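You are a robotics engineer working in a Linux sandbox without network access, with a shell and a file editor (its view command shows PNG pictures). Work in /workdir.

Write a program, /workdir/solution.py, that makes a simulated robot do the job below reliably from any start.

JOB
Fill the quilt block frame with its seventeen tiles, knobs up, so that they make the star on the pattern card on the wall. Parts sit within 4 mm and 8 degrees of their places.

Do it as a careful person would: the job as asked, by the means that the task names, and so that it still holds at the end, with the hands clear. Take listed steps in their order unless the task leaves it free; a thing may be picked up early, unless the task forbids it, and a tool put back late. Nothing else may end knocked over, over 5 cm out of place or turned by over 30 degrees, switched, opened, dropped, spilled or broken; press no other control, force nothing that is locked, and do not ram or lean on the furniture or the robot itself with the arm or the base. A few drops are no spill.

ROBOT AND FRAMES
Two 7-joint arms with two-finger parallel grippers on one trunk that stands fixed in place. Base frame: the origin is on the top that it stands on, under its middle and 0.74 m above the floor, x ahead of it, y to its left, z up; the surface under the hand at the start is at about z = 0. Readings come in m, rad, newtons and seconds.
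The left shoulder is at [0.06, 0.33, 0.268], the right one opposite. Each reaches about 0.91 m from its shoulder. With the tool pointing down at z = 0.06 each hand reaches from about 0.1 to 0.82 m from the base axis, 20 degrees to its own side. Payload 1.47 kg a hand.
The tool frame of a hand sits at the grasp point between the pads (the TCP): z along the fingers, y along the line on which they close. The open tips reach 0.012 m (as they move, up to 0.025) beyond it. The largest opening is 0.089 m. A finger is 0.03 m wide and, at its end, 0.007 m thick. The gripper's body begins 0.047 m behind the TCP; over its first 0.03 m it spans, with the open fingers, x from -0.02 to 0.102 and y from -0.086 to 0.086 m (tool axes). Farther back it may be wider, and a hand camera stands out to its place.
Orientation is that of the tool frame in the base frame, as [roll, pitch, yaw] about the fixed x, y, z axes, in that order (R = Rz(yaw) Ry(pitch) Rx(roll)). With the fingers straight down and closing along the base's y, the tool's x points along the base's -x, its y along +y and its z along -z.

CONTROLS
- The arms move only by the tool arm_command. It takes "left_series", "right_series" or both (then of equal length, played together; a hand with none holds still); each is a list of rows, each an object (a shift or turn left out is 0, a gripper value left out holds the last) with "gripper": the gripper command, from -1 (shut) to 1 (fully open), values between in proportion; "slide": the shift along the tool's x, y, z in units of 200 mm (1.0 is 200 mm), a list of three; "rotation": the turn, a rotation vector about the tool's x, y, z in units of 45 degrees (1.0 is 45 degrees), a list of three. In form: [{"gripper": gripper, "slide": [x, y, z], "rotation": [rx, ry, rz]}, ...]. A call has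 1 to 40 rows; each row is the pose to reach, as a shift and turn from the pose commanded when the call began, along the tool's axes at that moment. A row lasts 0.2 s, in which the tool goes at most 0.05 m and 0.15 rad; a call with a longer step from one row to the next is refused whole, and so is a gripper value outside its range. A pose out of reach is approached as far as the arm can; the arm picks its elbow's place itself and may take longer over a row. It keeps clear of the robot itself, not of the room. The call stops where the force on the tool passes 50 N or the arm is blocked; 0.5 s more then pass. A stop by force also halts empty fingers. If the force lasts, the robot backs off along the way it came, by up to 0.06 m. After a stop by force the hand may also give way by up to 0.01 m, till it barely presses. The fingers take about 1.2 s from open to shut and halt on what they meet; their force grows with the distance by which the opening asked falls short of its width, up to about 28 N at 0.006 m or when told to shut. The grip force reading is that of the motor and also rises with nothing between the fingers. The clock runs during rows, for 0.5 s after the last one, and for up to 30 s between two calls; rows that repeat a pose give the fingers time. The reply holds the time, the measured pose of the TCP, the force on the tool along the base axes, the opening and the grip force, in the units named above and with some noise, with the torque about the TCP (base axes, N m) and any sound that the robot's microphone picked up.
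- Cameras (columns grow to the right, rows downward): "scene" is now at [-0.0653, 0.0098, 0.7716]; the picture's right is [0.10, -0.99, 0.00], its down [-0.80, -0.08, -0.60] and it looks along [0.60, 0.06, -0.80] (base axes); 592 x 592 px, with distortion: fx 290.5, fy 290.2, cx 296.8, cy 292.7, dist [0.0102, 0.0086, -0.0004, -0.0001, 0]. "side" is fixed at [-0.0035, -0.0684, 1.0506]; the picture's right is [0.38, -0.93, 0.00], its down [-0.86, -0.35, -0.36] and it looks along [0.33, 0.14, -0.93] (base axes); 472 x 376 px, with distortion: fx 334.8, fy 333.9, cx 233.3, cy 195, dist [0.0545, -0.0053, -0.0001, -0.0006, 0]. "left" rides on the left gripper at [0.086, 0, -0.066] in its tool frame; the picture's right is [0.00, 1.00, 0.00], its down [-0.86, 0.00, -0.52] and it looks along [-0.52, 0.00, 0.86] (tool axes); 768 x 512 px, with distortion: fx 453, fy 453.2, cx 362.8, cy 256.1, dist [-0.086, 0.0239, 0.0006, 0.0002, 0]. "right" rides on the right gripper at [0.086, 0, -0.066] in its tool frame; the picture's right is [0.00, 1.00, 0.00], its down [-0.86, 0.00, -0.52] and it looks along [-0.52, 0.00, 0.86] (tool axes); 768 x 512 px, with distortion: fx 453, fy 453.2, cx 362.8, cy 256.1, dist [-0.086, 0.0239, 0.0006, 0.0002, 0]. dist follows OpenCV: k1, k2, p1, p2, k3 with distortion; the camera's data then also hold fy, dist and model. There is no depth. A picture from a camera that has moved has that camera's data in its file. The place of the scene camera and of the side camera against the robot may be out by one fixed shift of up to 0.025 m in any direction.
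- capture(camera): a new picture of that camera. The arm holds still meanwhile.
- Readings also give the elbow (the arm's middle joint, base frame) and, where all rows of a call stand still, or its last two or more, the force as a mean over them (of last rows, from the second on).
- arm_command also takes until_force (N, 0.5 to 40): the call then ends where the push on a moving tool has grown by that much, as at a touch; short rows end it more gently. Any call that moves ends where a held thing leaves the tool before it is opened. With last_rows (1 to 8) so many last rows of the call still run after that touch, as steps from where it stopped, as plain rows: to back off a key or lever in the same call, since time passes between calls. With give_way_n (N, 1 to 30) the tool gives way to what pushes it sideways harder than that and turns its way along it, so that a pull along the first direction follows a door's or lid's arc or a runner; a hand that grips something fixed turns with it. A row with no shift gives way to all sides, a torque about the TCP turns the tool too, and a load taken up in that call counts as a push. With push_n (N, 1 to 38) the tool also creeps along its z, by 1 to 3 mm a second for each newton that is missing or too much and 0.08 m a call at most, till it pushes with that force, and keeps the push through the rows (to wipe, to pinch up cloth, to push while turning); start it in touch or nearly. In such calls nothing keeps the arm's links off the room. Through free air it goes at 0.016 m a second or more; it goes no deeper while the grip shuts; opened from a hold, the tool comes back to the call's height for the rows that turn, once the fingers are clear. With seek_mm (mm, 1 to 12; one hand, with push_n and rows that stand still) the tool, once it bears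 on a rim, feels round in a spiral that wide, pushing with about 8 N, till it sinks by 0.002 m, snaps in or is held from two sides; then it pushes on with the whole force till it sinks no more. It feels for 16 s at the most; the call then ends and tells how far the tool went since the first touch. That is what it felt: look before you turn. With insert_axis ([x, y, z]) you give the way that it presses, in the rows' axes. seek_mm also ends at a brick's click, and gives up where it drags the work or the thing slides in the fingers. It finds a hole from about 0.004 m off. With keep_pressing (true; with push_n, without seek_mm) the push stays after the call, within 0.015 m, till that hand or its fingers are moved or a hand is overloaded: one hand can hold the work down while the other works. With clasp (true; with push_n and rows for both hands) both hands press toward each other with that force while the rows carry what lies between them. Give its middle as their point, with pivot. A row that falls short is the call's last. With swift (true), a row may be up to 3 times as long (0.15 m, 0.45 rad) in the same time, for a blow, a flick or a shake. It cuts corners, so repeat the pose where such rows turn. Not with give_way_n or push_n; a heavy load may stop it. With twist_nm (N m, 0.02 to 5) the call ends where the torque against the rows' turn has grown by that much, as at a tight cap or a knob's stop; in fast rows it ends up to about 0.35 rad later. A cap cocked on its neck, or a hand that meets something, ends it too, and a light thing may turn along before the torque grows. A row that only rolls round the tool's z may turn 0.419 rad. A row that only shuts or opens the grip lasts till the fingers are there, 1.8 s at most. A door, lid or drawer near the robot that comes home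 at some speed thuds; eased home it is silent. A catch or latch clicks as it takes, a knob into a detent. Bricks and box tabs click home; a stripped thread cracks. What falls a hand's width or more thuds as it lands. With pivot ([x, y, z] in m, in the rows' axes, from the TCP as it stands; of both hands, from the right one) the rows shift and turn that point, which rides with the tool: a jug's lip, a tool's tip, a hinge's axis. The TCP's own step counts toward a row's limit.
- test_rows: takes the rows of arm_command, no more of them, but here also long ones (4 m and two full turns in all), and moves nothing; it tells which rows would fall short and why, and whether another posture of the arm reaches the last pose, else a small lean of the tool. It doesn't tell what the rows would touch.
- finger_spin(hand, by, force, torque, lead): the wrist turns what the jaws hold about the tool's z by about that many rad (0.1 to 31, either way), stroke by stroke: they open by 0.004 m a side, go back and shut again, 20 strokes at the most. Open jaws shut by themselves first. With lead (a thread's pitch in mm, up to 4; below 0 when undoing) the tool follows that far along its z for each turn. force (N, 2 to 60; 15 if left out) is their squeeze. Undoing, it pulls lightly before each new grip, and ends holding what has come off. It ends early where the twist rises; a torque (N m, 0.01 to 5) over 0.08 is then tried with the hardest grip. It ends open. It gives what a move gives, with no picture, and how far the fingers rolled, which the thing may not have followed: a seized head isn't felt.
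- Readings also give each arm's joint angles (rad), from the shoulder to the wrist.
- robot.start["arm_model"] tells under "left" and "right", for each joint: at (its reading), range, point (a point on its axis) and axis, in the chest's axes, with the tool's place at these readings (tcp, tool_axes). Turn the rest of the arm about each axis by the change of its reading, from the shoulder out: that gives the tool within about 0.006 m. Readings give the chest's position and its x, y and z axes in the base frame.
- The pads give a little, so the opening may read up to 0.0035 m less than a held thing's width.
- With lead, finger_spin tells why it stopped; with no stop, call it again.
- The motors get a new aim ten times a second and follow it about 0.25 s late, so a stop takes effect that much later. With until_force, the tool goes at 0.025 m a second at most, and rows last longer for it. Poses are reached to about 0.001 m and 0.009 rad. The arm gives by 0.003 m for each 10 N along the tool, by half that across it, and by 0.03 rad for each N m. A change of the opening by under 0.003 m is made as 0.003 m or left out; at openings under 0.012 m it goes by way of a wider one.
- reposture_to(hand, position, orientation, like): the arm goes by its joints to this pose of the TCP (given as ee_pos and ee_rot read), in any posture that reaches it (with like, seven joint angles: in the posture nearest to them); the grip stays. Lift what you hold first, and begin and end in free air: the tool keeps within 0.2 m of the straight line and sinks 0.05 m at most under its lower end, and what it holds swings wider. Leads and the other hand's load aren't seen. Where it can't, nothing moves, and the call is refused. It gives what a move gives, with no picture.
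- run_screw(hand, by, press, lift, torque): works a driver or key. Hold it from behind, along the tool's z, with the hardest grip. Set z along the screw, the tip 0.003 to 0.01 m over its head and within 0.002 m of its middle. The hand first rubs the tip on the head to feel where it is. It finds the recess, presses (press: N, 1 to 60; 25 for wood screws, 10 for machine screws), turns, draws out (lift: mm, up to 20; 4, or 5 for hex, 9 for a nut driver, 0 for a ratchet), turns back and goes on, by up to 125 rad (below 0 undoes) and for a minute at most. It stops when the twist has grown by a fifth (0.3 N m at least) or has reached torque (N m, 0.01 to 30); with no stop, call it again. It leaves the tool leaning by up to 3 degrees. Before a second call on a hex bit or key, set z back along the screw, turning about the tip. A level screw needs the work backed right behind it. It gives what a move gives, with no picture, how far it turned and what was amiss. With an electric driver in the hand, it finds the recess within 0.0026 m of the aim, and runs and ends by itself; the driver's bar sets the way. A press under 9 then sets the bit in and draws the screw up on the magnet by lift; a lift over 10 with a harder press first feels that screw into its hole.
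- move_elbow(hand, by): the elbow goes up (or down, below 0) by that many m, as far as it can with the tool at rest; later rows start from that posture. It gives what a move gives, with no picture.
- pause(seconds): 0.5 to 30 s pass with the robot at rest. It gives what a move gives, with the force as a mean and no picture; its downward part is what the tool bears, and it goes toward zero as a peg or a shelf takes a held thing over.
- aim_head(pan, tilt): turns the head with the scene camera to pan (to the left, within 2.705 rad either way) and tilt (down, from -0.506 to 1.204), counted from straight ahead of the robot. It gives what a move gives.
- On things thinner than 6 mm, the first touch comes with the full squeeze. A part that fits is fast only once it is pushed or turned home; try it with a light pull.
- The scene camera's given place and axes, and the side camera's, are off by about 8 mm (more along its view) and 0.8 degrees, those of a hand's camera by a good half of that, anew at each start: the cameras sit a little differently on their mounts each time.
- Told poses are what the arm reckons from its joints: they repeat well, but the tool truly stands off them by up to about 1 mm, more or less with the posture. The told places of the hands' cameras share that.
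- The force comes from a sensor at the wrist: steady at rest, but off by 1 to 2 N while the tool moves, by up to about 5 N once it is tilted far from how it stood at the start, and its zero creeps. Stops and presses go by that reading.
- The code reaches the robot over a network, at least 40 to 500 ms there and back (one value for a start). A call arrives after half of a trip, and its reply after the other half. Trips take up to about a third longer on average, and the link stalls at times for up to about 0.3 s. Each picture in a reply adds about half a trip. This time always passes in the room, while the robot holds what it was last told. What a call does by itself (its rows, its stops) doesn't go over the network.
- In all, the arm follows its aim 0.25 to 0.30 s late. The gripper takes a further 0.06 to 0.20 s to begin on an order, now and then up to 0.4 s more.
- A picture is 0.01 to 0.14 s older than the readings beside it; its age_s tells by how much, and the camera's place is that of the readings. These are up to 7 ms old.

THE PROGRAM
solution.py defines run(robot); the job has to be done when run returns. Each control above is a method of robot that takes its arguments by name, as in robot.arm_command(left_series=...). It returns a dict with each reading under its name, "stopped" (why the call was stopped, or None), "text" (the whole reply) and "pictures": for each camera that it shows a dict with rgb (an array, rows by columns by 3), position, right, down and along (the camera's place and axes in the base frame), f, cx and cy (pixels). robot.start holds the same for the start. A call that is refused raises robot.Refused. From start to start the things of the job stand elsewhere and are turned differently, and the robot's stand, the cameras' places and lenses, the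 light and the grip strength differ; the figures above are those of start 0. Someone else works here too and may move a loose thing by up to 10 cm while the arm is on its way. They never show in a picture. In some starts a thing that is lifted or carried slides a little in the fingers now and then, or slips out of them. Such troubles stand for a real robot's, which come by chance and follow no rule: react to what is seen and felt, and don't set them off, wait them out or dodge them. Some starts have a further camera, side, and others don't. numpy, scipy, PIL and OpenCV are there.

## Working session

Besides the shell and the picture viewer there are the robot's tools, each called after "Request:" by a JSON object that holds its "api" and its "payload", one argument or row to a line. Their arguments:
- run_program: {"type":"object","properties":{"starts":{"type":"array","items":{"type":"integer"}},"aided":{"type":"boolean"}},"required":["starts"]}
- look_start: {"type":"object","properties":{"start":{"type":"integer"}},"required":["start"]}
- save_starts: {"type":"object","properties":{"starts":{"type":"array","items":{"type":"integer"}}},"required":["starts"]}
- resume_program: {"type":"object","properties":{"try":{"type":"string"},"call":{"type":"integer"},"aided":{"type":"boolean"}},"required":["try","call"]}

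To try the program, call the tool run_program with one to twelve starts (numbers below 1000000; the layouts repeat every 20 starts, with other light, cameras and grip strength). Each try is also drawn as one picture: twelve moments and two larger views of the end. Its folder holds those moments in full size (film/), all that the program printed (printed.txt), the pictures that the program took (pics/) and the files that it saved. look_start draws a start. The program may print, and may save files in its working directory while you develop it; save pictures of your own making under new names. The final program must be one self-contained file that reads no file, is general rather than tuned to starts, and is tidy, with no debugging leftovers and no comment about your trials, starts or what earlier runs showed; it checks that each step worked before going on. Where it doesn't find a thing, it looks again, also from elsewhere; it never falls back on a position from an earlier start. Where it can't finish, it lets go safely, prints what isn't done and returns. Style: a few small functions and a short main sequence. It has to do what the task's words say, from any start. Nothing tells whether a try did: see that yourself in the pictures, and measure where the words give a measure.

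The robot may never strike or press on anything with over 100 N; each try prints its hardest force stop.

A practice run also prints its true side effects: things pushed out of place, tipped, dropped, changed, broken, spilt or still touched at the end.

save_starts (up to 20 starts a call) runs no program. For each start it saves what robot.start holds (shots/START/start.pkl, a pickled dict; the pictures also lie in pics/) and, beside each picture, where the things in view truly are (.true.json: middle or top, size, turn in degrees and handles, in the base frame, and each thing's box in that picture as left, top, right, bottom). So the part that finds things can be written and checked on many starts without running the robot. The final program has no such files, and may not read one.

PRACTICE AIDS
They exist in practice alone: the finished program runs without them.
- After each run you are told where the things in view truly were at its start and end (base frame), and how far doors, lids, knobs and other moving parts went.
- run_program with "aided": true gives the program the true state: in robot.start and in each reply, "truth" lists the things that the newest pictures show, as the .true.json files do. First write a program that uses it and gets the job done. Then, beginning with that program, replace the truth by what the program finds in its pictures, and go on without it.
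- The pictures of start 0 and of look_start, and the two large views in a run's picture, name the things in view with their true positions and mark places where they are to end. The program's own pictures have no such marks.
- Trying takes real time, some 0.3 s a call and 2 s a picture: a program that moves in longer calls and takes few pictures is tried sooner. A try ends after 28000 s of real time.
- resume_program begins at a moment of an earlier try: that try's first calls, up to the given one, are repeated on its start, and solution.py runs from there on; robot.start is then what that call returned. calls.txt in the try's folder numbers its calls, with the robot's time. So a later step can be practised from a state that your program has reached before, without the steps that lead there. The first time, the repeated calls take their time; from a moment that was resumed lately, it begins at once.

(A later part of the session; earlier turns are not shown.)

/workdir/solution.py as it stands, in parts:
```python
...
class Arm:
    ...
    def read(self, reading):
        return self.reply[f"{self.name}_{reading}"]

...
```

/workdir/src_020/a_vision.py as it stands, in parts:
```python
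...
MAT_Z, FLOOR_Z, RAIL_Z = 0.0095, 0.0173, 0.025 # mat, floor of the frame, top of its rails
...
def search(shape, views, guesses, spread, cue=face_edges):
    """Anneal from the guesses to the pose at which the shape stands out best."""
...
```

```bash
cd /workdir && cat build.sh && wc -l src/*.py && cat src/a_vision.py
```

```text
cd /workdir; cat src/a_vision.py src/b_arm.py src/c_job.py > tmp/sol.py
if [ "$1" = final ]; then cp tmp/sol.py solution.py; else cat tmp/sol.py src/z_dev.py > solution.py; fi
python3 -c "import sys; sys.path.insert(0,'/workdir'); sys.dont_write_bytecode=True; import solution"
  453 src/a_vision.py
  170 src/b_arm.py
  304 src/c_job.py
   23 src/y_probe.py
   32 src/y_stage.py
   47 src/z_dev.py
 1029 total
"""Fill the quilt block frame with its seventeen tiles, as the card on the wall shows.

Poses are 4 x 4 matrices in the base frame; lengths are in m and angles in rad. A tile's own
frame sits at the foot of its knob, z along the knob and x toward a triangle's long side.
"""
import itertools
from collections import Counter
from contextlib import suppress
from dataclasses import dataclass

import cv2
import numpy as np
from scipy.optimize import least_squares
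from scipy.spatial.transform import Rotation

MAT_Z, FLOOR_Z, RAIL_Z = 0.0095, 0.0173, 0.025 # mat, floor of the frame, top of its rails
INNER, OUTER = 0.1005, 0.1163                  # half widths of the frame's rails
THICK, KNOB_HEIGHT, KNOB_RADIUS = 0.009, 0.018, 0.0065
TABLE = np.array([0.41, 0.61])                 # from the frame to the table's edges, where walls stand
FINGER_TIP = 0.025                             # beyond the TCP, with the fingers nearly shut
CARRY_Z = 0.095                                # TCP height at which a held tile clears all knobs
OPEN, SHUT = -0.38, -1.0
ROUNDS, TRIES = 30, 7                          # fresh looks in all, and tries for one seat
ROUGH = np.array([0.004, 0.004, 0.003, 0.1, 0.1, 0.1])   # doubt in a pose: shifts, then turns
UP = np.array([0.0, 0.0, 1.0])
RNG = np.random.default_rng(0)


class Setback(Exception):
    """A step did not work."""


def check(condition, problem):
    if not condition:
        raise Setback(problem)


# ---------------------------------------------------------------- geometry

def pose(position=(0, 0, 0), turn=(0, 0, 0)):
    """Pose (or stack of poses) from positions and rotation vectors."""
    position, turn = np.broadcast_arrays(np.asarray(position, float), np.asarray(turn, float))
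    result = np.zeros(position.shape[:-1] + (4, 4))
    result[..., :3, :3] = Rotation.from_rotvec(turn.copy()).as_matrix()
    result[..., :3, 3] = position
    result[..., 3, 3] = 1
    return result


def apply(poses, points):
    return np.asarray(points) @ poses[..., :3, :3].swapaxes(-1, -2) + poses[..., None, :3, 3]


def shifted(at, shift=(0, 0, 0), turn=(0, 0, 0)):
    """The pose moved along, and turned in place about, the base axes."""
    result = pose(turn=turn) @ at
    result[..., :3, 3] = at[..., :3, 3] + shift
    return result


def turn_between(start, end):
    return Rotation.from_matrix(end[..., :3, :3] @ start[..., :3, :3].swapaxes(-1, -2)).as_rotvec()


def turned(angles, axis=UP):
    return pose(turn=np.outer(angles, axis))


def spins(count):
    """So many turns about z, evenly spread round the circle."""
    return turned(np.arange(count) * 2 * np.pi / count)


def distance(a, b):
    return np.linalg.norm(a[:3, 3] - b[:3, 3])


def tilt(at):
    """The angle between a pose's z axis and the vertical."""
    return np.arccos(np.clip(np.abs(at[..., 2, 2]), 0, 1))


def unit(vectors):
    return vectors / (np.linalg.norm(vectors, axis=-1, keepdims=True) + 1e-12)


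def square(side):
    return np.array([(1, -1, 0), (1, 1, 0), (-1, 1, 0), (-1, -1, 0)]) * side / 2


def triangle(leg):
    return np.array([(1, -3, 0), (1, 3, 0), (-2, 0, 0)]) * leg / np.sqrt(18)


def outline(corners, fractions):
    """Points at these fractions of a polygon's sides, and their outward normals."""
    sides = np.roll(corners, -1, axis=0) - corners
    points = corners[:, None] + sides[:, None] * np.asarray(fractions)[:, None]
    return points.reshape(-1, 3), np.repeat(unit(np.cross(sides, UP)), len(fractions), axis=0)


class Kind:
    """A kind of tile.

    hue: log(R/G) and log(G/B) of its paint, give or take spread.
    channel: the mix of log R, G and B that falls at the paint's edge.
    """

    def __init__(self, name, corners, hue, spread, channel):
        self.name, self.corners = name, corners
        self.hue, self.spread, self.channel = hue, spread, channel
        self.points, self.normals = outline(corners, np.linspace(0.08, 0.92, 18))
        self.symmetry = 4 if len(corners) == 4 else 1
        self.radius = np.linalg.norm(corners, axis=1).max()


class Rails:
    """The top edges of the frame's rails, leaving out where the cleats lie against them."""
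    channel = (1, 0, 0)
    inner = outline(square(2 * INNER), np.linspace(0.05, 0.95, 24))
    outer = outline(square(2 * OUTER), np.r_[0.03:0.22:6j, 0.78:0.97:6j])
    points, normals = np.vstack([inner[0], outer[0]]), np.vstack([-inner[1], outer[1]])


GREEN = Kind("green square", square(0.0482), (-0.42, 0.39), 0.33, (-1, 1.5, -0.5))
CREAM = Kind("cream triangle", triangle(0.0690), (0.07, 0.20), 0.10, (0, 0.2, 0.6))
RED = Kind("red triangle", triangle(0.0467), (0.97, 0.10), 0.50, (1, -1, 0))
BLUE = Kind("blue triangle", triangle(0.0467), (-0.30, -0.41), 0.33, (-0.5, -0.5, 1))
YELLOW = Kind("yellow square", square(0.0982), (0.17, 1.03), 0.32, (-0.5, 1.8, -0.9))
BARE = Kind("unpainted back", square(0.046), (0.17, 0.31), 0.13, None)


@dataclass(eq=False)
class Tile:
    kind: Kind
    pose: np.ndarray

    def offset(self, at):
        """How far its worst corner lies from where that pose would put it."""
        return np.linalg.norm(apply(self.pose - at, self.kind.corners), axis=1).max()

    def is_tipped(self):
        return self.pose[2, 2] < 0.3


# ---------------------------------------------------------------- seeing

def sample(image, pixels):
    flat = pixels.reshape(-1, pixels.shape[-2], 2).astype(np.float32)
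    values = cv2.remap(image, flat, None, cv2.INTER_LINEAR, borderMode=cv2.BORDER_REPLICATE)
    return values.reshape(pixels.shape[:-1] + image.shape[2:])


class View:
    """A picture with its camera; mount corrects the told place, cast the colours."""

    def __init__(self, picture, mount=np.eye(4), cast=(0, 0, 0)):
        self.picture = picture
        axes = np.column_stack([picture[name] for name in ("right", "down", "along")])
        self.camera = pose(picture["position"], Rotation.from_matrix(axes).as_rotvec()) @ mount
        smooth = cv2.GaussianBlur(picture["rgb"].astype(np.float32), (0, 0), 0.7)
        self.logs = np.log(smooth + 4) - np.float32(cast)
        self.clear = np.pad(np.ones(np.subtract(smooth.shape[:2], 12), np.float32), 6)
        self.paints, self.reliefs = {}, {}

    def project(self, points, camera=None):
        camera = self.camera if camera is None else camera
        local = (points - camera[:3, 3]) @ camera[:3, :3]
        depth = np.maximum(local[..., 2], 1e-3)
        x, y = np.clip(local[..., 0] / depth, -2, 2), np.clip(local[..., 1] / depth, -2, 2)
        lens = self.picture
        k1, k2, p1, p2, k3 = lens.get("dist", np.zeros(5))
        r2 = x * x + y * y
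        gain = 1 + r2 * (k1 + r2 * (k2 + r2 * k3)) + 2 * (p1 * y + p2 * x)
        return np.stack([(x * gain + p2 * r2) * lens["f"] + lens["cx"],
                         (y * gain + p1 * r2) * lens.get("fy", lens["f"]) + lens["cy"]], axis=-1)

    def hide_fingers(self, tool, opening):
        for side, (thick, end) in itertools.product((-1, 1), ((0.008, 0.026), (0.018, 0.004))):
            across = side * (opening / 2 + np.array([-0.001, thick]))
            box = list(itertools.product((-0.016, 0.016), across, (-0.045, end)))
            cv2.fillConvexPoly(self.clear, cv2.convexHull(np.int32(self.project(apply(tool, box)))), 0)

    def paint(self, kind):
        """How much each pixel looks like this kind's paint, from 0 to 1."""
        if kind not in self.paints:
            off = np.linalg.norm(np.diff(self.logs, axis=2) + np.float32(kind.hue), axis=2)
            self.paints[kind] = np.clip(2.5 - 2 * off / kind.spread, 0, 1) * self.clear
        return self.paints[kind]

    def relief(self, shape):
        """An image that falls at the edges of the shape's top face."""
        if shape not in self.reliefs:
            self.reliefs[shape] = self.logs @ np.float32(shape.channel)
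            if shape is CREAM:   # warmer than the mat, but cooler than bare wood
                self.reliefs[shape] -= 2.6 * np.abs(self.logs[..., 0] - self.logs[..., 2] - sum(shape.hue))
        return self.reliefs[shape]

    def strike_out(self, tile):
        """Take no more notice of this tile's paint."""
        corners = self.project(apply(tile.pose, 1.15 * tile.kind.corners))
        cv2.fillConvexPoly(self.paint(tile.kind), np.int32(corners), 0)

    def sees(self, at, points):
        """Which points of a face are in view, and behind neither a finger nor the knob."""
        eye = apply(np.linalg.inv(at), [self.camera[:3, 3]])
        rays = eye - points
        rise = rays[..., :2] * KNOB_HEIGHT / np.maximum(rays[..., 2:], 1e-3)
        share = np.clip(-(points[:, :2] * rise).sum(-1) / ((rise * rise).sum(-1) + 1e-12), 0, 1)
        miss = np.linalg.norm(points[:, :2] + rise * share[..., None], axis=-1)
        in_picture = sample(self.clear, self.project(apply(at, points))) > 0.99
        return in_picture & (miss > KNOB_RADIUS + 0.001) & (unit(eye)[..., 2] > 0.25)


def ground(middle, half_x, half_y, step, z):
    """A level grid of points; rows run along x and columns along y."""
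    x, y = np.mgrid[-half_x:half_x + step / 2:step, -half_y:half_y + step / 2:step]
    return np.stack([x + middle[0], y + middle[1], np.full_like(x, z)], axis=-1)


def face_edges(shape, view, poses):
    """For each pose and point of the top face's outline: how plain the edge is, and its weight."""
    points, step = shape.points[1::3], 0.002 * shape.normals[1::3]
    inside, outside = (view.project(apply(poses, points + s)) for s in (-step, step))
    fall = sample(view.relief(shape), inside) - sample(view.relief(shape), outside)
    contrast = np.clip(fall / 0.25, -0.3, 1)
    if shape is not Rails:
        contrast = (contrast + 0.3) * (sample(view.paint(shape), inside) + 0.3)
    return contrast, view.sees(poses, points)


def silhouette(kind, view, poses):
    """The same for the silhouette of a tile that shows its unpainted back and sides."""
    points, normals = kind.points[1::3], kind.normals[1::3]
    rays = unit(apply(np.linalg.inv(poses), [view.camera[:3, 3]]) - points)
    at_back = (rays * normals).sum(-1, keepdims=True) * rays[..., 2:] > 0
    rim = points - THICK * UP * at_back

    def change(step):
        here, there = (sample(view.logs, view.project(apply(poses, rim + s))) for s in (step, -step))
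        return np.linalg.norm(here - there, axis=-1)

    across = change(0.001 * (normals + np.where(at_back, -UP, UP)))
    along = change(0.0014 * np.cross(UP, normals))
    body = view.project(apply(poses, 0.85 * points - 0.7 * THICK * UP))
    bare = np.maximum(sample(view.paint(BARE), body), (rays[..., 2] > 0) & ~at_back[..., 0])
    contrast = (across - along) / (across + along + 0.05) * (0.3 + 0.7 * bare)
    return contrast, sample(view.clear, body) * np.abs(rays[..., 2])


def standout(shape, views, poses, cue):
    contrast, weight = np.concatenate([cue(shape, view, poses) for view in views], axis=-1)
    return (contrast * weight).sum(-1) / (weight.sum(-1) + 0.1 * len(shape.points))


def search(shape, views, guesses, spread, cue=face_edges):
    """Anneal from the guesses to the pose at which the shape stands out best."""
    count = 1600
    for shrink in 0.6 ** np.arange(7):
        noise = RNG.normal(size=(count, 6)) * spread * shrink
        noise[:len(guesses)] = 0
        poses = shifted(guesses[np.arange(count) % len(guesses)], noise[:, :3], noise[:, 3:])
        guesses, count = poses[np.argsort(-standout(shape, views, poses, cue))[:30]], 450
    return guesses[0]


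def find_edges(shape, view, at, reach):
    """Edges within reach of the outline: its points, their pixels and normals, and the count in view.

    Reach and normals are scaled by how far a sound edge may lie off, given blur and unpainted rims.
    """
    slack = np.hypot(1, 0.0005 * view.picture["f"] / distance(view.camera, at))
    visible = view.sees(at, shape.points)
    pixels, ahead, out = (view.project(apply(at, shape.points + 1e-4 * step))
                          for step in (0, np.cross(UP, shape.normals), shape.normals))
    along = unit(ahead - pixels)
    normals = along[:, ::-1] * (1, -1)
    normals *= np.sign((normals * (out - pixels)).sum(1, keepdims=True))
    offsets = np.arange(-reach * slack - 1.5, reach * slack + 1.6, 0.5)
    lines = pixels[:, None] + offsets[:, None] * normals[:, None]
    profile = np.mean([sample(view.relief(shape), lines + k * along[:, None]) for k in (-1.5, 0, 1.5)], axis=0)
    profile = np.maximum(profile, profile.max(axis=1, keepdims=True) - 0.55)   # the first fall counts
    if shape is CREAM:
        profile = np.minimum.accumulate(profile, axis=1)
    fall = (profile[:, :-4] - profile[:, 4:]) * sample(view.clear, lines[:, 2:-2])
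    peak = fall[:, 1:-1].argmax(1) + 1
    before, top, after = (fall[np.arange(len(peak)), peak + k] for k in (-1, 0, 1))
    offset = offsets[peak + 2] + 0.25 * (before - after) / np.minimum(before - 2 * top + after, -1e-6)
    good = visible & (top > 0.04) & (top >= np.maximum(before, after))
    return shape.points[good], (pixels + offset[:, None] * normals)[good], normals[good] / slack, visible.sum()


def fit(shape, views, model, doubt, guesses):
    """Fit model(x) -> (shape's pose, camera mount) to the edges; doubt is how far x may stray.

    Returns the model's result and the share of the visible outline that lies on edges.
    """
    x = np.zeros(len(doubt) + 1)   # the last one is how much blur swells the outline

    def misses(x):
        at, mount = model(x[:-1] * doubt)
        return np.concatenate([
            ((view.project(apply(at, points), view.camera @ mount) - pixels) * normals).sum(1)
            for view, (points, pixels, normals, _) in zip(views, edges)]) + 0.15 * x[-1]

    for reach in (4, 2.5, 1.5):
        edges = [find_edges(shape, view, at, reach) for view, at in zip(views, guesses)]
        weights = 1
        for _ in range(3):
            x = least_squares(lambda x: np.r_[weights * misses(x), x], x, method="lm").x
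            weights = 1 / np.hypot(1, misses(x) * 3 / reach)
        at, mount = model(x[:-1] * doubt)
        guesses = [view.camera @ np.linalg.inv(view.camera @ mount) @ at for view in views]
    return at, mount, (np.abs(misses(x)) < 1).sum() / max(sum(edge[3] for edge in edges), 12)


def refine(tile, views, doubt, axes=np.eye(3), guess=None):
    """The tile fitted to the edges near the guess, and how well the views bear it out, from 0 to 1."""
    def model(x):
        return shifted(tile.pose, axes @ x[:3], axes @ x[3:]), np.eye(4)

    guesses = [tile.pose if guess is None else guess] * len(views)
    at, _, share = fit(tile.kind, views, model, doubt, guesses)
    inside = tile.kind.points - 0.003 * tile.kind.normals
    knob = np.outer(np.linspace(0.3, 1, len(inside)), KNOB_HEIGHT * UP)
    weights = (1.5, 0 if tile.kind is CREAM else -1)   # the bare knob can pass for cream, but for no other paint
    paint = np.concatenate([(weights @ sample(view.paint(tile.kind), view.project(apply(at, [inside, knob]))))
                            [view.sees(at, inside)] for view in views])
    return Tile(tile.kind, at), share * min(1, paint.sum() / max(len(paint), 1))


def tipped_poses(kind, onto_knob=False):
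    """Yield rough poses of a tile on each of its sides, on edge or fallen over onto its knob."""
    for point, normal in list(zip(*outline(kind.corners, [0.5])))[::kind.symmetry]:
        lean = np.arctan2(KNOB_HEIGHT, KNOB_RADIUS - point @ normal) if onto_knob else 1.65
        yield spins(24) @ pose((point @ normal * np.sin(lean) - THICK) * UP, lean * np.cross(UP, normal))


def slanting_edges(view, pixels):
    """Where a grid's pixels show edges that, unlike rims, rails and grain, don't run along it."""
    mixed = cv2.Sobel(cv2.GaussianBlur(sample(view.logs[..., 0], pixels), (0, 0), 1.2), -1, 1, 1)
    clear = cv2.erode(sample(view.clear, pixels), np.ones((11, 11)))
    return cv2.blur(np.minimum(np.abs(mixed) / 0.06, 1) * clear, (7, 7))


def painted_spots(kind, views, grid, count=14):
    """Yield the spots of the grid that show a patch of this kind's colour, the plainest first."""
    pixels = {view: view.project(grid) for view in views}
    cover = sum(sample(view.clear, pixels[view]) for view in views)
    weights = {view: slanting_edges(view, pixels[view]) if kind is BARE else 1 for view in views}
    fresh = grid[..., 0] > 0.09   # ahead of the robot's own feet
    for _ in range(count):
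        paint = [cv2.blur(sample(view.paint(kind), pixels[view]) * weights[view], (5, 5)) for view in views]
        blobs = sum(paint) / np.maximum(cover, 1) if kind in (CREAM, BARE) else np.max(paint, axis=0)
        blobs = cv2.GaussianBlur(blobs, (0, 0), kind.radius / 0.012) * fresh
        if blobs.max() > 0.12:
            spot = grid.reshape(-1, 3)[blobs.argmax()]
            fresh &= np.linalg.norm(grid - spot, axis=2) > 0.5 * kind.radius
            yield spot


def nearest(views, kind, spot):
    """The views that would show a tile at this spot best."""
    return sorted(views, key=lambda view: distance(view.camera, pose(spot))
                  - sample(view.clear, view.project(spot + kind.points)).mean())[:6]


def find_tiles(kind, views, grid):
    """Yield the tiles of this kind whose paint shows over the grid, those with the knob up first."""
    for rests in ([spins(24)], list(tipped_poses(kind))):
        for spot in painted_spots(kind, views, grid):
            patch = spot + kind.points / 2
            near = sorted(views, key=lambda view: -sample(view.paint(kind), view.project(patch)).sum())[:3]
            guesses = [Tile(kind, search(kind, near, pose(spot) @ rest, 2 * ROUGH)) for rest in rests]
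            tile, support = max((refine(guess, near, ROUGH) for guess in guesses), key=lambda fit: fit[1])
            solid = standout(kind, nearest(views, kind, spot), tile.pose, silhouette)
            if support > 0.7 and solid > min(0.5 * tilt(tile.pose) - 0.05, 0.3):   # a slant needs more proof
                for view in views:
                    view.strike_out(tile)
                yield tile


def find_overturned(kind, views, grid):
    """The plainest tile of this kind's shape that lies with its paint down, in a list, if any."""
    fits = []
    for spot in painted_spots(BARE, views, grid + 0.005 * UP, count=32):
        near = nearest(views, kind, spot)
        for rest in tipped_poses(kind, onto_knob=True):
            at = search(kind, near, pose(spot - 0.005 * UP) @ rest, 2 * ROUGH, silhouette)
            if at[2, 2] < -0.17:
                fits.append((standout(kind, near, at, silhouette), at))
    return [Tile(kind, at) for score, at in sorted(fits, key=lambda fit: -fit[0])[:1] if score > 0.56]


def find_frame(view):
    """The frame's rough pose: a warm square amid the grey mat, which lies on the warm table."""
    grid = ground((0.375, 0), 0.376, 0.752, 0.004, RAIL_Z)
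    warmth = sample(view.logs[..., 0] - view.logs[..., 2], view.project(grid))
    x, y = np.abs(ground((0, 0), 0.22, 0.4, 0.004, 0)[..., :2]).transpose(2, 0, 1)
    wood = np.float32((x > 0.16) | (np.maximum(x, y) < OUTER))
    _, match, _, (column, row) = cv2.minMaxLoc(cv2.matchTemplate(warmth, wood, cv2.TM_CCOEFF_NORMED))
    check(match > 0.5, "the frame is not in view")
    return pose(grid[row + len(x) // 2, column + len(x[0]) // 2])


def read_card(view, frame):
    """The star's seats in the frame's axes, in the order of filling: from the rails inward."""
    wall = apply(frame @ pose((TABLE[0], 0, 0.3), (0, -np.pi / 2, 0)), ground((0, 0), 0.29, 0.6, 0.002, 0))
    logs = sample(view.logs, view.project(wall))
    yellow = cv2.blur(logs[..., :2].min(axis=2) - logs[..., 2], (3, 3))
    peak = cv2.erode(yellow, np.ones((21, 21)))
    _, labels, boxes, middles = cv2.connectedComponentsWithStats(np.uint8(yellow > 0.7 * peak.max()))
    centre = labels.flat[peak.argmax()]
    scale = np.sqrt(boxes[centre, cv2.CC_STAT_AREA]) / 0.1

    def places(x, y, yaw):
        return list(spins(4) @ pose((x, y, FLOOR_Z + THICK - RAIL_Z), yaw * UP))

    points = places(0.2 / 3, 0.1 / 3, -np.pi / 4) + places(0.2 / 3, -0.1 / 3, np.pi / 4)
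    redness = sample(logs @ np.float32((1, 0, -1)), middles[centre] - scale * np.array(points)[:, 1::-1, 3])
    redness -= redness.mean()
    check((redness > 0.3).sum() == (redness < -0.3).sum() == 4, "the pattern card can't be read")
    return ([Tile(GREEN, at) for at in places(0.075, 0.075, 0)]
            + [Tile(CREAM, at) for at in places(0.25 / 3, 0, 0)]
            + [Tile(RED if red > 0 else BLUE, at) for red, at in zip(redness, points)]
            + [Tile(YELLOW, places(0, 0, 0)[0])])


def calibrate(views, rough):
    """The frame's pose and the camera's mount that agree with all views of the empty frame."""
    guesses = [search(Rails, [view], rough[None], (0.02, 0.02, 0.012, 0, 0, 0.03)) for view in views]
    middle = np.median([at[:3, 3] for at in guesses], axis=0)
    yaw = np.median([turn_between(np.eye(4), at)[2] for at in guesses])

    def model(x):
        return pose((*(middle[:2] + x[:2]), RAIL_Z), (0, 0, yaw + x[2])), pose(x[3:6], x[6:])

    return fit(Rails, views, model, (0.01, 0.01, 0.05, 0.006, 0.006, 0.01, 0.012, 0.012, 0.012), guesses)


def follow_frame(views, frame):
    """The frame's pose, measured anew close to the known one."""
    at, _, support = fit(Rails, views, lambda x: (shifted(frame, (*x[:2], 0), x[2] * UP), np.eye(4)),
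                         (0.004, 0.004, 0.03), [frame] * len(views))
    return at if support > 0.45 else frame


def colour_cast(views, frame):
    """The camera's colour cast, read off the grey mat on both sides of the frame."""
    mat = np.vstack([apply(frame, ground((0, y), 0.14, 0.15, 0.005, MAT_Z - RAIL_Z)) for y in (-0.3, 0.3)])
    logs = np.vstack([sample(view.logs, view.project(mat))[sample(view.clear, view.project(mat)) > 0.99]
                      for view in views])
    return np.median(logs - logs[:, 1:2], axis=0)
```

```bash
cd /workdir && cat src/b_arm.py
```

```text
# ---------------------------------------------------------------- moving

DOWN = pose(turn=(np.pi, 0, 0))   # the tool pointing down, its camera toward x
WRIST = [(0, 0, -0.25)]           # the back of the wrist, in the tool's frame
HAND = [(x, side * y, z) for side in (-1, 1) for x, y, z in   # corners of the gripper and its camera
        ((-0.02, 0.06, -0.047), (0.02, 0.06, -0.047), (0.102, 0.025, -0.047), (0.115, 0.025, -0.08))]


def hover(tools):
    """The poses from which the hand closes in on these."""
    return shifted(tools @ pose(-0.06 * UP), 0.025 * UP)


class Arm:
    """One arm with its gripper and camera; frame is where this arm sees the quilt frame."""

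    def __init__(self, robot, name):
        self.robot, self.name, self.frame = robot, name, None
        self.side = 1 if name == "left" else -1
        model, chest = robot.start["arm_model"][name], np.array(robot.start["chest position"])
        self.joints, self.axes = chest + model["point"], unit(np.array(model["axis"]))
        self.first_angles, self.limits = np.array(model["at"]), np.array(model["range"])
        self.first_tool = pose(chest + model["tcp"], -Rotation.from_matrix(model["tool_axes"]).as_rotvec())
        self.mount, self.cast = np.eye(4), np.zeros(3)
        self.reply = robot.start
        self.aim = self.tool()

    def read(self, reading):
        return self.reply[f"{self.name}_{reading}"]

    def tool(self):
        return pose(self.read("ee_pos"), Rotation.from_euler("xyz", self.read("ee_rot")).as_rotvec())

    def holds_tile(self):
        return THICK - 0.004 < self.read("grip_width") < 2 * KNOB_RADIUS + 0.006

    def forward(self, angles):
        """For each row of joint angles: the tool's pose, and the joints' places and axes."""
        moved, joints, axes = np.eye(4), [], []
        for joint, axis, angle in zip(self.joints, self.axes, (angles - self.first_angles).T):
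            moved = moved @ pose(joint, np.outer(angle, axis)) @ pose(-joint)
            joints.append(moved[:, :3] @ (*joint, 1))
            axes.append(moved[:, :3, :3] @ axis)
        return moved @ self.first_tool, np.stack(joints, axis=1), np.stack(axes, axis=1)

    def postures(self, tools):
        """Joint angles that reach, or come near, each tool pose with the elbow upright."""
        bearing = (apply(tools, WRIST)[:, 0] - self.joints[0]) @ (1, 1j, 0)
        angles = np.tile([0, 0, 0, 2.2, 0, 0.9, 0], (len(tools), 1))
        angles[:, 0] = -self.side * np.angle(bearing)
        angles[:, 6] = self.side * np.angle(tools[:, :3, 0] @ (1, 1j, 0) / bearing)
        for _ in range(12):
            reached, joints, axes = self.forward(angles)
            axes[:, 2] = 0
            rates = np.concatenate([np.cross(axes, reached[:, None, :3, 3] - joints), axes], axis=2)
            miss = np.hstack([(tools - reached)[:, :3, 3], turn_between(reached, tools)])[..., None]
            step = (rates @ np.linalg.solve(rates.swapaxes(1, 2) @ rates + 1e-5 * np.eye(6), miss))[..., 0]
            angles += step / np.maximum(1, 2.5 * np.abs(step).max(axis=1, keepdims=True))
        return angles

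    def wall_gap(self, tools, joints):
        """The room between the walls and the elbow, wrist and hand."""
        parts = np.hstack([joints[:, 3:], apply(tools, WRIST + HAND)]) - self.frame[:3, 3]
        gaps = np.minimum(TABLE[0] - parts[..., 0], TABLE[1] - np.abs(parts[..., 1]))
        return (gaps - np.repeat((0.07, 0), (5, len(HAND)))).min(axis=1)

    def effort(self, tools):
        """How awkward each tool pose is; infinite where out of reach or too near to something."""
        angles = self.postures(tools)
        reached, joints, _ = self.forward(angles)
        hand, gap = apply(tools, HAND), self.wall_gap(tools, joints)
        margin = np.minimum(angles - self.limits[:, 0], self.limits[:, 1] - angles)
        safe = ((np.abs(reached - tools).max(axis=(1, 2)) < 0.001) & (margin.min(axis=1) > 0.04)
                & (margin[:, 6] > 0.15) & (margin[:, 4] > 1) & (angles[:, 5] > 0.2) & (gap > 0.022)
                & (np.linalg.norm((hand - self.joints[0])[..., :2], axis=2).min(axis=1) > 0.085)
                & (hand[..., 2].min(axis=1) > FLOOR_Z + THICK + KNOB_HEIGHT))
        cramp = np.maximum(0.2 - margin, 0).sum(axis=1) + 3 * np.maximum(0.05 - gap, 0)
        return np.where(safe, 2 * tilt(tools) ** 2 + 0.05 * (angles[:, 4::2] ** 2).sum(axis=1) + 6 * cramp, np.inf)

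    def easiest(self, tools, extra=0):
        cost = self.effort(tools) + extra
        check(np.isfinite(cost.min()), f"the {self.name} arm can't reach there safely")
        return tools[cost.argmin()]

    def travel(self, goal, splits=2):
        """Go by the joints to the goal; in parts if the direct way would sag or come near a wall."""
        angles = np.linspace(self.read("joint angles"), self.postures(goal[None])[0], 11)
        tools, joints, _ = self.forward(angles)
        room = np.minimum([tools[:, 2, 3], self.wall_gap(tools, joints)], [[0.12], [0.05]])
        if splits and (room.min(axis=1) < room[:, ::10].min(axis=1) - 0.004).any():
            inward = self.frame[:3, 3] + (0.08, 0.15 * self.side, 0) - tools[5, :3, 3]
            self.travel(shifted(tools[5], (*(0.3 * inward[:2]), tools[::10, 2, 3].mean() - tools[5, 2, 3])), splits - 1)
            return self.travel(goal, splits - 1)
        self.reply = self.robot.reposture_to(
            hand=self.name, position=goal[:3, 3].tolist(), like=angles[-1].tolist(),
            orientation=Rotation.from_matrix(goal[:3, :3]).as_euler("xyz").tolist())
        self.arrive(goal)

    def arrive(self, goal):
        there = not self.reply["stopped"] and distance(self.tool(), goal) < 0.004
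        self.aim = goal if there else self.tool()
        check(there, f"the {self.name} arm fell short: {self.reply['stopped']}")

    def command(self, path, gripper=None, **options):
        rows = [{"slide": (step[:3, 3] / 0.2).tolist(),
                 "rotation": (turn_between(np.eye(4), step) / (np.pi / 4)).tolist(),
                 **({} if gripper is None else {"gripper": gripper})}
                for step in np.linalg.inv(self.aim) @ path]
        self.reply = self.robot.arm_command(**{f"{self.name}_series": rows}, **options)

    def line(self, goal, step):
        shift, turn = (goal - self.aim)[:3, 3], turn_between(self.aim, goal)
        count = int(max(np.linalg.norm(shift) / step, np.linalg.norm(turn) / 0.12)) + 1
        return np.array([shifted(self.aim, shift * k / count, turn * k / count) for k in range(1, count + 1)])

    def move(self, goal, step=0.02):
        self.command(self.line(goal, step))
        self.arrive(goal)

    def feel(self, goal):
        """Go slowly toward the goal, and stop at a touch."""
        self.command(self.line(goal, 0.003), until_force=3.5)
        self.aim = min(self.line(goal, 0.0002), key=lambda at: distance(at, self.tool())) \
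            if self.reply["stopped"] else goal

    def grip(self, gripper):
        self.command(self.aim[None], gripper)

    def let_go(self):
        """Open the fingers, and draw them back if they are down among the tiles."""
        self.grip(OPEN)
        if self.aim[2, 3] < CARRY_Z - 0.005:
            for goal in (self.aim @ pose(-0.03 * UP), hover(self.aim)):
                self.move(goal, 0.012)

    def park(self):
        goal = pose(self.frame[:3, 3] + (0.08, 0.36 * self.side, 0.25)) @ DOWN
        if distance(self.aim, goal) > 0.002:
            self.travel(goal)

    def look(self):
        view = View(self.robot.capture(camera=self.name)["pictures"][self.name], self.mount, self.cast)
        view.hide_fingers(self.tool(), self.read("grip_width"))
        return view

    def look_at(self, spot, height, yaw, aside=0):
        """A view of a spot given from the frame, from the bearing nearest to yaw that is in reach."""
        around = pose((*(self.frame[:2, 3] + spot), height), yaw * UP) @ spins(16)
        tools = around @ DOWN @ pose((0.42 * height - 0.058, aside, 0))
        self.travel(self.easiest(tools, -5 * spins(16)[:, 0, 0]))
        return self.look()

    def scan(self, rows, height, yaw):
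        """Yield views over this arm's side of the table, as far as they are in reach."""
        for index, x in enumerate(rows):
            for y in (0.42, 0.25, 0.06)[::(-1) ** index]:
                with suppress(Setback):
                    yield self.look_at((x, y * self.side), height, yaw * self.side)

    def calibrate(self, swing):
        """Measure the empty frame, and with it the camera's mount and colour cast."""
        self.mount, self.cast = np.eye(4), np.zeros(3)
        bearing = np.angle((self.frame[:3, 3] - self.joints[0]) @ (1, 1j, 0)) + swing
        views = [self.look_at((0, 0), height, bearing + sign * yaw, sign * aside)
                 for height, yaw, aside in ((0.2, -1.57, 0.08), (0.14, 0, 0.05), (0.25, 0, 0.12)) for sign in (1, -1)]
        frame, mount, support = calibrate(views, self.frame)
        check(support > 0.85, f"the {self.name} camera can't make out the frame")
        self.frame, self.mount, self.cast = frame, mount, colour_cast(views, frame)
```

```bash
cd /workdir && cat src/c_job.py; diff -r src src_020 && echo same; ls; ls runs 2>/dev/null | tail -30
```

```text
# ---------------------------------------------------------------- handling a tile
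# A grip is the tool's pose in the tile's own frame.

SNUG, ROOMY = 1.012, 0.92   # a tile's distance from the frame's middle, as a share of that on the card
SLANT = 0.55                # the most that the fingers may lean among the knobs in the frame
SLIDE = np.array([0.001, 0.0006, 0.003, 0.008, 0.04, 0.08])   # doubt in the pose of a held tile


def seat_pose(arm, seat, spread=SNUG):
    return arm.frame @ shifted(seat.pose, seat.pose[:3, 3] * (spread - 1, spread - 1, 0))


def lifted(tool, kind, grip):
    """The tool pose raised till the held tile clears all knobs."""
    lowest = apply(tool @ np.linalg.inv(grip), kind.corners)[:, 2].min()
    return shifted(tool, max(CARRY_Z - FINGER_TIP - lowest, 0.025) * UP)


def lifting_effort(arm, tools):
    return arm.effort(tools) + 0.2 * arm.effort(shifted(tools, 0.055 * UP))


def choose_grip(arm, tile, seat):
    """The grip to close on the tile's knob, and what it becomes as the pads square the knob up."""
    yaw, pitch, roll = (part.ravel() for part in np.meshgrid(
        np.arange(24) * np.pi / 12, np.arange(-9, 15) / 10, np.linspace(-0.3, 0.3, 5)))
    depth = KNOB_HEIGHT - 0.002 - 0.007 * np.abs(np.sin(pitch)) - 0.015 * np.abs(roll)
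    on_knob = pose(KNOB_HEIGHT * UP, np.outer(yaw, UP)) @ DOWN
    pitched = turned(pitch, (0, 1, 0)) @ pose(np.outer(depth - FINGER_TIP, UP))
    closing, holding = on_knob @ turned(roll, (1, 0, 0)) @ pitched, on_knob @ pitched
    placing = np.min([lifting_effort(arm, seat_pose(arm, seat) @ spin @ holding[2::5])
                      for spin in spins(tile.kind.symmetry)], axis=0).repeat(5)
    cost = (lifting_effort(arm, tile.pose @ closing) + 0.1 * arm.effort(hover(tile.pose @ closing))
            + np.minimum(placing + 3 * (np.abs(pitch) > SLANT), 3)
            + 2 * np.abs(pitch) + (4 + 10 * np.abs(pitch)) * np.abs(roll))
    check(np.isfinite(cost.min()), f"a {tile.kind.name} lies out of reach")
    return closing[cost.argmin()], holding[cost.argmin()]


def find_again(arm, tile, doubt=0.3 * ROUGH):
    """The tile as the hand's camera shows it now; doubt runs along the pads, across them and up the knob."""
    views = [arm.look()]
    across, knob = arm.tool()[:3, 1], tile.pose[:3, 2]
    axes = np.column_stack([np.cross(across, knob), across, knob])
    found, support = refine(tile, views, doubt, axes)
    for wider in (1, 3):
        if support < 0.88:
            guess = search(tile.kind, views, tile.pose[None], wider * ROUGH)
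            other = refine(tile, views, 2 * wider * doubt, axes, guess)
            found, support = other if other[1] > support + 0.1 else (found, support)
    check(support > 0.6, f"a {tile.kind.name} is not seen where it was")
    return found


def lift(arm, tile, closing, holding):
    """From above, close in on the tile with the given grip and raise it."""
    goal = tile.pose @ closing
    arm.move(goal @ pose(-0.025 * UP))
    arm.feel(goal)
    check(distance(arm.aim, goal) < 0.008, f"the fingers met something over a {tile.kind.name}")
    arm.grip(SHUT)
    check(arm.holds_tile(), f"the fingers missed a {tile.kind.name}")
    arm.move(lifted(arm.aim, tile.kind, holding), 0.01)


def pick(arm, tile, seat):
    """Lift the tile by its knob; returns the grip."""
    for _ in range(3):
        closing, holding = choose_grip(arm, tile, seat)
        arm.travel(hover(tile.pose @ closing))
        expected, tile = tile, find_again(arm, tile)
        if tile.offset(expected.pose) < 0.005:
            lift(arm, tile, closing, holding)
            return holding
    raise Setback(f"a {tile.kind.name} is seen in a new place each time")


def pick_by_faces(arm, tile):
    """Lift a tipped tile by the part that stands up beyond its knob; returns the grip."""
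    x, y, _ = tile.kind.points[np.linalg.norm(tile.kind.points, axis=1) > 0.019].T
    bearing, side, roll = (part.ravel() for part in np.meshgrid(np.arctan2(y, x), (-1, 1), (-0.25, 0, 0.25)))
    grips = (turned(bearing) @ pose((0.011, 0, -THICK / 2), (0, -np.pi / 2, 0)) @ turned(side * np.pi / 2)
             @ turned(roll, (1, 0, 0)) @ pose(-FINGER_TIP * UP))
    goal = arm.easiest(tile.pose @ grips, arm.effort(hover(tile.pose @ grips)) + 6 * np.abs(roll))
    grip = np.linalg.inv(tile.pose) @ goal
    arm.travel(hover(goal))
    lift(arm, tile, grip, grip)
    return grip


def measure_grip(arm, kind, grip):
    """The grip as the camera shows it, since the tile may have slid in the fingers."""
    check(arm.holds_tile(), f"a {kind.name} slipped out of the fingers")
    held = find_again(arm, Tile(kind, arm.tool() @ np.linalg.inv(grip)), SLIDE)
    return np.linalg.inv(held.pose) @ arm.tool()


def carry(arm, kind, grip, tools, extra=0):
    """Bring the held tile over the easiest of these tool poses; returns the tile's pose down there."""
    tool = arm.easiest(tools, lifting_effort(arm, tools) + extra)
    arm.travel(lifted(tool, kind, grip))
    return tool @ np.linalg.inv(grip)


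def corner_first(kind, corner):
    """A tile's way into a tight hole: dip one corner, snug it up to the neighbours, and level out."""
    out = unit(corner)
    lean = 0.007 / np.diff(np.sort(kind.corners @ out))[-1]
    dipped = pose(corner + 0.005 * UP, lean * np.cross(UP, out)) @ pose(-corner)
    return [pose(-0.004 * out) @ dipped, pose(0.002 * out) @ dipped, pose(0.001 * out)]


def place(arm, seat, first_grip, hemmed_in):
    """Lower the held tile to the frame's floor, a little inward if there is room, and slide it home."""
    kind = seat.kind
    tools = seat_pose(arm, seat, 1 if hemmed_in else ROOMY) @ spins(kind.symmetry) @ first_grip
    check(tilt(first_grip) < SLANT and np.isfinite(lifting_effort(arm, tools).min()),
          f"a {kind.name} has to be set down and gripped anew")
    entry = carry(arm, kind, first_grip, tools)
    slide = (seat_pose(arm, seat) - entry)[:3, 3]
    for corner in kind.corners[::-1]:
        grip = measure_grip(arm, kind, first_grip)
        path = entry @ (hemmed_in * corner_first(kind, corner) + [pose(-0.005 * UP)]) @ grip
        arm.move(arm.easiest(lifted(path[0], kind, grip)[None]))
        for goal in path:
            arm.feel(goal)
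            if (arm.aim - goal)[2, 3] > 0.002:
                break
        height = (arm.tool() - entry @ grip)[2, 3]
        if height < 0.0045:
            arm.move(shifted(entry @ grip, slide + (height + 0.001) * UP), 0.002)
            return arm.let_go()
        arm.move(lifted(arm.aim, kind, grip), 0.01)
        hemmed_in = True
    raise Setback(f"a {kind.name} won't go into its seat")


def carry_aside(arm, kind, grip, spot):
    """Bring the held tile over the spot, as level as the hand can set it down."""
    upright = unit(np.cross(grip[:3, 2], -UP)) * tilt(grip)
    eased = turned(np.linspace(0, 1, 16), upright) @ grip
    tools = (pose(spot) @ spins(24)[:, None] @ eased).reshape(-1, 4, 4)
    carry(arm, kind, grip, tools, 20 * tilt(tools @ np.linalg.inv(grip)) ** 2)


def is_seated(arm, seat, views, play):
    """Whether a tile lies flat in the seat, with no corner farther off than play."""
    at = seat_pose(arm, seat, 1.005)
    tile, support = refine(Tile(seat.kind, at), views, ROUGH * (0.5, 0.5, 0.1, 0.03, 0.03, 0.5))
    return support > 0.7 and tile.offset(at) < play


# ---------------------------------------------------------------- the job

class Quilt:
    """The arms, the star's seats, which of them are filled, and where loose tiles were seen."""

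    def __init__(self, robot):
        self.robot = robot
        self.arms, self.seats, self.filled, self.loose = [], [], [], []
        self.tries = Counter()

    def scene(self):
        return View(self.robot.capture(camera="scene")["pictures"]["scene"])

    def use(self, arm):
        """Get the other arms out of this one's way."""
        for other in self.arms:
            if other is not arm:
                other.park()
        return arm

    def prepare(self, yaw):
        """Find the frame, read the card and calibrate the hands' cameras; yaw varies the views."""
        self.robot.aim_head(pan=0.3 * np.sin(yaw), tilt=0.85)
        frame = find_frame(self.scene())
        self.arms = self.arms or [Arm(self.robot, name) for name in ("left", "right")]
        for arm in self.arms:
            arm.frame = frame
            arm.grip(OPEN)
            arm.park()
        seats = read_card(self.scene(), frame)
        for arm in self.arms:
            self.use(arm).calibrate(0.4 * np.sin(yaw))
        self.seats = seats

    def inspect(self):
        """Follow the frame if it has crept, and see in which seats a tile sits right."""
        arm = self.use(min(self.arms, key=lambda arm: distance(arm.aim, arm.frame)))
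        views = [arm.look_at((0, 0), 0.25, -arm.side * yaw) for yaw in (2.2, 0.8, -0.6)]
        creep = follow_frame(views, arm.frame) @ np.linalg.inv(arm.frame)
        for each in self.arms:
            each.frame = creep @ each.frame
        self.filled = [seat for seat in self.seats if is_seated(arm, seat, views, 0.0032)]

    def seated(self):
        return [Tile(seat.kind, seat_pose(self.arms[0], seat)) for seat in self.filled]

    def unseen(self):
        """How many tiles of each kind are neither in their seats nor found."""
        return Counter(seat.kind for seat in self.seats) - Counter(tile.kind for tile in self.loose + self.filled)

    def survey(self, yaw):
        """Find the loose tiles from the bearing yaw; if some are missing, look from lower down."""
        grid = ground(self.arms[0].frame[:2, 3], 0.33, 0.55, 0.003, MAT_Z + THICK)
        self.loose, all_views = [], []
        for rows, height in (((0.18, -0.08), 0.25), ((0.25, 0.08, -0.1), 0.14)):
            views = [view for arm in self.arms if self.unseen() for view in self.use(arm).scan(rows, height, yaw)]
            for view, tile in itertools.product(views, self.loose + self.seated()):
                view.strike_out(tile)
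            for kind, count in self.unseen().items():
                check(views, "the hands can't get a view of the table")
                self.loose += itertools.islice(find_tiles(kind, views, grid), count)
            all_views += views
        for kind in self.unseen():
            self.loose += find_overturned(kind, all_views, grid)

    def to_do(self):
        return [seat for seat in self.seats if seat not in self.filled and self.tries[seat] < TRIES]

    def next_move(self):
        """A tile and its seat: first what is tipped or lies astray in the frame, then seat by seat."""
        middle = self.arms[0].frame
        astray = [(tile, seat) for seat in self.to_do() for tile in self.loose if tile.kind is seat.kind
                  and (tile.is_tipped() or np.abs(tile.pose - middle)[:2, 3].max() < OUTER + 0.02)]
        if astray:
            tile, seat = min(astray, key=lambda move: (-move[0].pose[2, 3], distance(move[0].pose, move[1].pose)))
        else:
            seat = self.to_do()[0]
            tile = min((tile for tile in self.loose if tile.kind is seat.kind), default=None,
                       key=lambda tile: distance(tile.pose, middle) - 10 * tile.pose[2, 3])
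        self.tries[seat] += 1
        check(tile, f"no loose {seat.kind.name} is in view")
        return tile, seat

    def free_spot(self, arm):
        """A place within easy reach, in the frame or on the mat, with room for a tile."""
        spots = ground(arm.frame[:2, 3] + (0, 0.18 * arm.side), 0.1, 0.18, 0.01, FLOOR_Z + THICK).reshape(-1, 3)
        spots = spots[np.linalg.norm((spots - arm.joints[0])[:, :2], axis=1) > 0.28]
        things = np.vstack([apply(arm.frame, Rails.points)] + [
            apply(tile.pose, size * tile.kind.points) for tile in self.loose + self.seated() for size in (0.4, 1)])
        return max(RNG.permutation(spots), key=lambda spot: np.linalg.norm(things - spot, axis=1).min(initial=0.09))

    def hemmed_in(self, seat):
        """Whether there is no room on the seat's inner side from which a tile could slide home."""
        inner = distance(seat.pose, pose()) - 0.005
        return seat.kind is YELLOW or any(
            distance(other.pose, seat.pose) < 0.09 and distance(other.pose, pose()) < inner for other in self.filled)

    def fill(self, tile, seat):
        self.loose.remove(tile)
        arm = self.use(max(self.arms, key=lambda arm: arm.side * (tile.pose - arm.frame)[1, 3]))
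        grip = pick_by_faces(arm, tile) if tile.is_tipped() else pick(arm, tile, seat)
        try:
            place(arm, seat, grip, self.hemmed_in(seat))
        except Setback:
            if arm.holds_tile():
                carry_aside(arm, seat.kind, grip, self.free_spot(arm))
            raise
        if is_seated(arm, seat, [arm.look()], 0.0027):
            self.filled.append(seat)
        else:
            self.loose.append(find_again(arm, Tile(seat.kind, seat_pose(arm, seat))))

    def free_hands(self):
        """Set down and let go of whatever a hand still holds, and raise the hands."""
        for arm in self.arms:
            if arm.holds_tile():
                arm.feel(shifted(arm.aim, (FINGER_TIP - arm.aim[2, 3]) * UP))
            arm.let_go()

    def report(self):
        missing = [seat.kind.name for seat in self.seats if seat not in self.filled]
        if not self.seats:
            print("Not done: no tile is placed, as the frame or the card could not be made out.")
        elif missing:
            print(f"Not done: these tiles are not in their places: {', '.join(missing)}.")
        else:
            print("Done: all seventeen tiles sit in the frame as on the card.")


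def run(robot):
    quilt = Quilt(robot)
    for yaw in 2.4 * np.arange(ROUNDS):
        try:
            quilt.free_hands()
            if quilt.seats:
                quilt.inspect()
            else:
                quilt.prepare(yaw)
            if not quilt.to_do():
                break
            quilt.survey(yaw)
            while quilt.to_do():
                quilt.fill(*quilt.next_move())
        except (Setback, robot.Refused) as problem:
            print(f"Looking again: {problem}")
    with suppress(Setback, robot.Refused):
        quilt.free_hands()
        for arm in quilt.arms:
            arm.park()
    quilt.report()
same
build.sh
pics
runs
shots
solution.py
src
src_008
src_009
src_012
src_013
src_016pre
src_020
start0
tmp
014_start13
014_start2
014_start3
014_start8
015_start22
015_start23
015_start28
016_start13
016_start2
016_start22
016_start23
016_start28
017_start2
017_start3
018_start2
019_start14
019_start2
019_start7
020_start71
020_start73
020_start74
020_start76
020_start77
020_start78
020_start79
020_start80
020_start81
020_start82
020_start90
020_start93
```

```bash
cd /workdir && python3 - <<'E'
import re
p='src/a_vision.py'
s=open(p).read()
old=s[s.index("MAT_Z, FLOOR_Z"):s.index("UP = np.array")]
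new='''MAT_Z, FLOOR_Z, RAIL_Z = 0.0095, 0.0173, 0.025   # mat, floor of the frame, top of its rails
INNER, OUTER = 0.1005, 0.1163                    # half widths of the frame's rails
THICK, KNOB_HEIGHT, KNOB_RADIUS = 0.009, 0.018, 0.0065
TABLE = np.array([0.41, 0.61])                   # from the frame to the table's edges, where walls stand
FINGER_TIP = 0.025                               # beyond the TCP, with the fingers nearly shut
CARRY_Z = 0.095                                  # TCP height at which a held tile clears all knobs
OPEN, SHUT = -0.38, -1.0                         # gripper commands
ROUNDS, TRIES = 30, 7                            # fresh looks in all, and tries for one seat
ROUGH = np.array([0.004, 0.004, 0.003, 0.1, 0.1, 0.1])   # doubt in a pose: shifts, then turns
'''
open(p,'w').write(s.replace(old,new))
E
sh build.sh final
python3 - <<'E'
import ast,re,collections
s=open('/workdir/solution.py').read()
t=ast.parse(s)
names=[n.name for n in ast.walk(t) if isinstance(n,(ast.FunctionDef,ast.ClassDef))]
for n in t.body:
    if isinstance(n,ast.Assign):
        for x in ast.walk(n.targets[0]):
            if isinstance(x,ast.Name): names.append(x.id)
for n in set(names):
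    c=len(re.findall(r'\b'+n+r'\b',s))
    if c<2: print('unused',n)
print(max(len(l) for l in s.splitlines()), len(s.splitlines()))
print([l for l in s.splitlines() if re.search(r'open\(|imwrite|pickle|truth|save',l)])
E
ls runs/020_start71 runs/020_start71/film
```

```text
120 927
[]
runs/020_start71:
calls.txt
film
film.png
log.pkl
out.txt
pics
printed.txt
solution.py

runs/020_start71/film:
00_0s.png
01_27s.png
02_52s.png
03_91s.png
04_135s.png
05_195s.png
06_243s.png
07_334s.png
08_462s.png
09_603s.png
10_672s.png
11_780s.png
```

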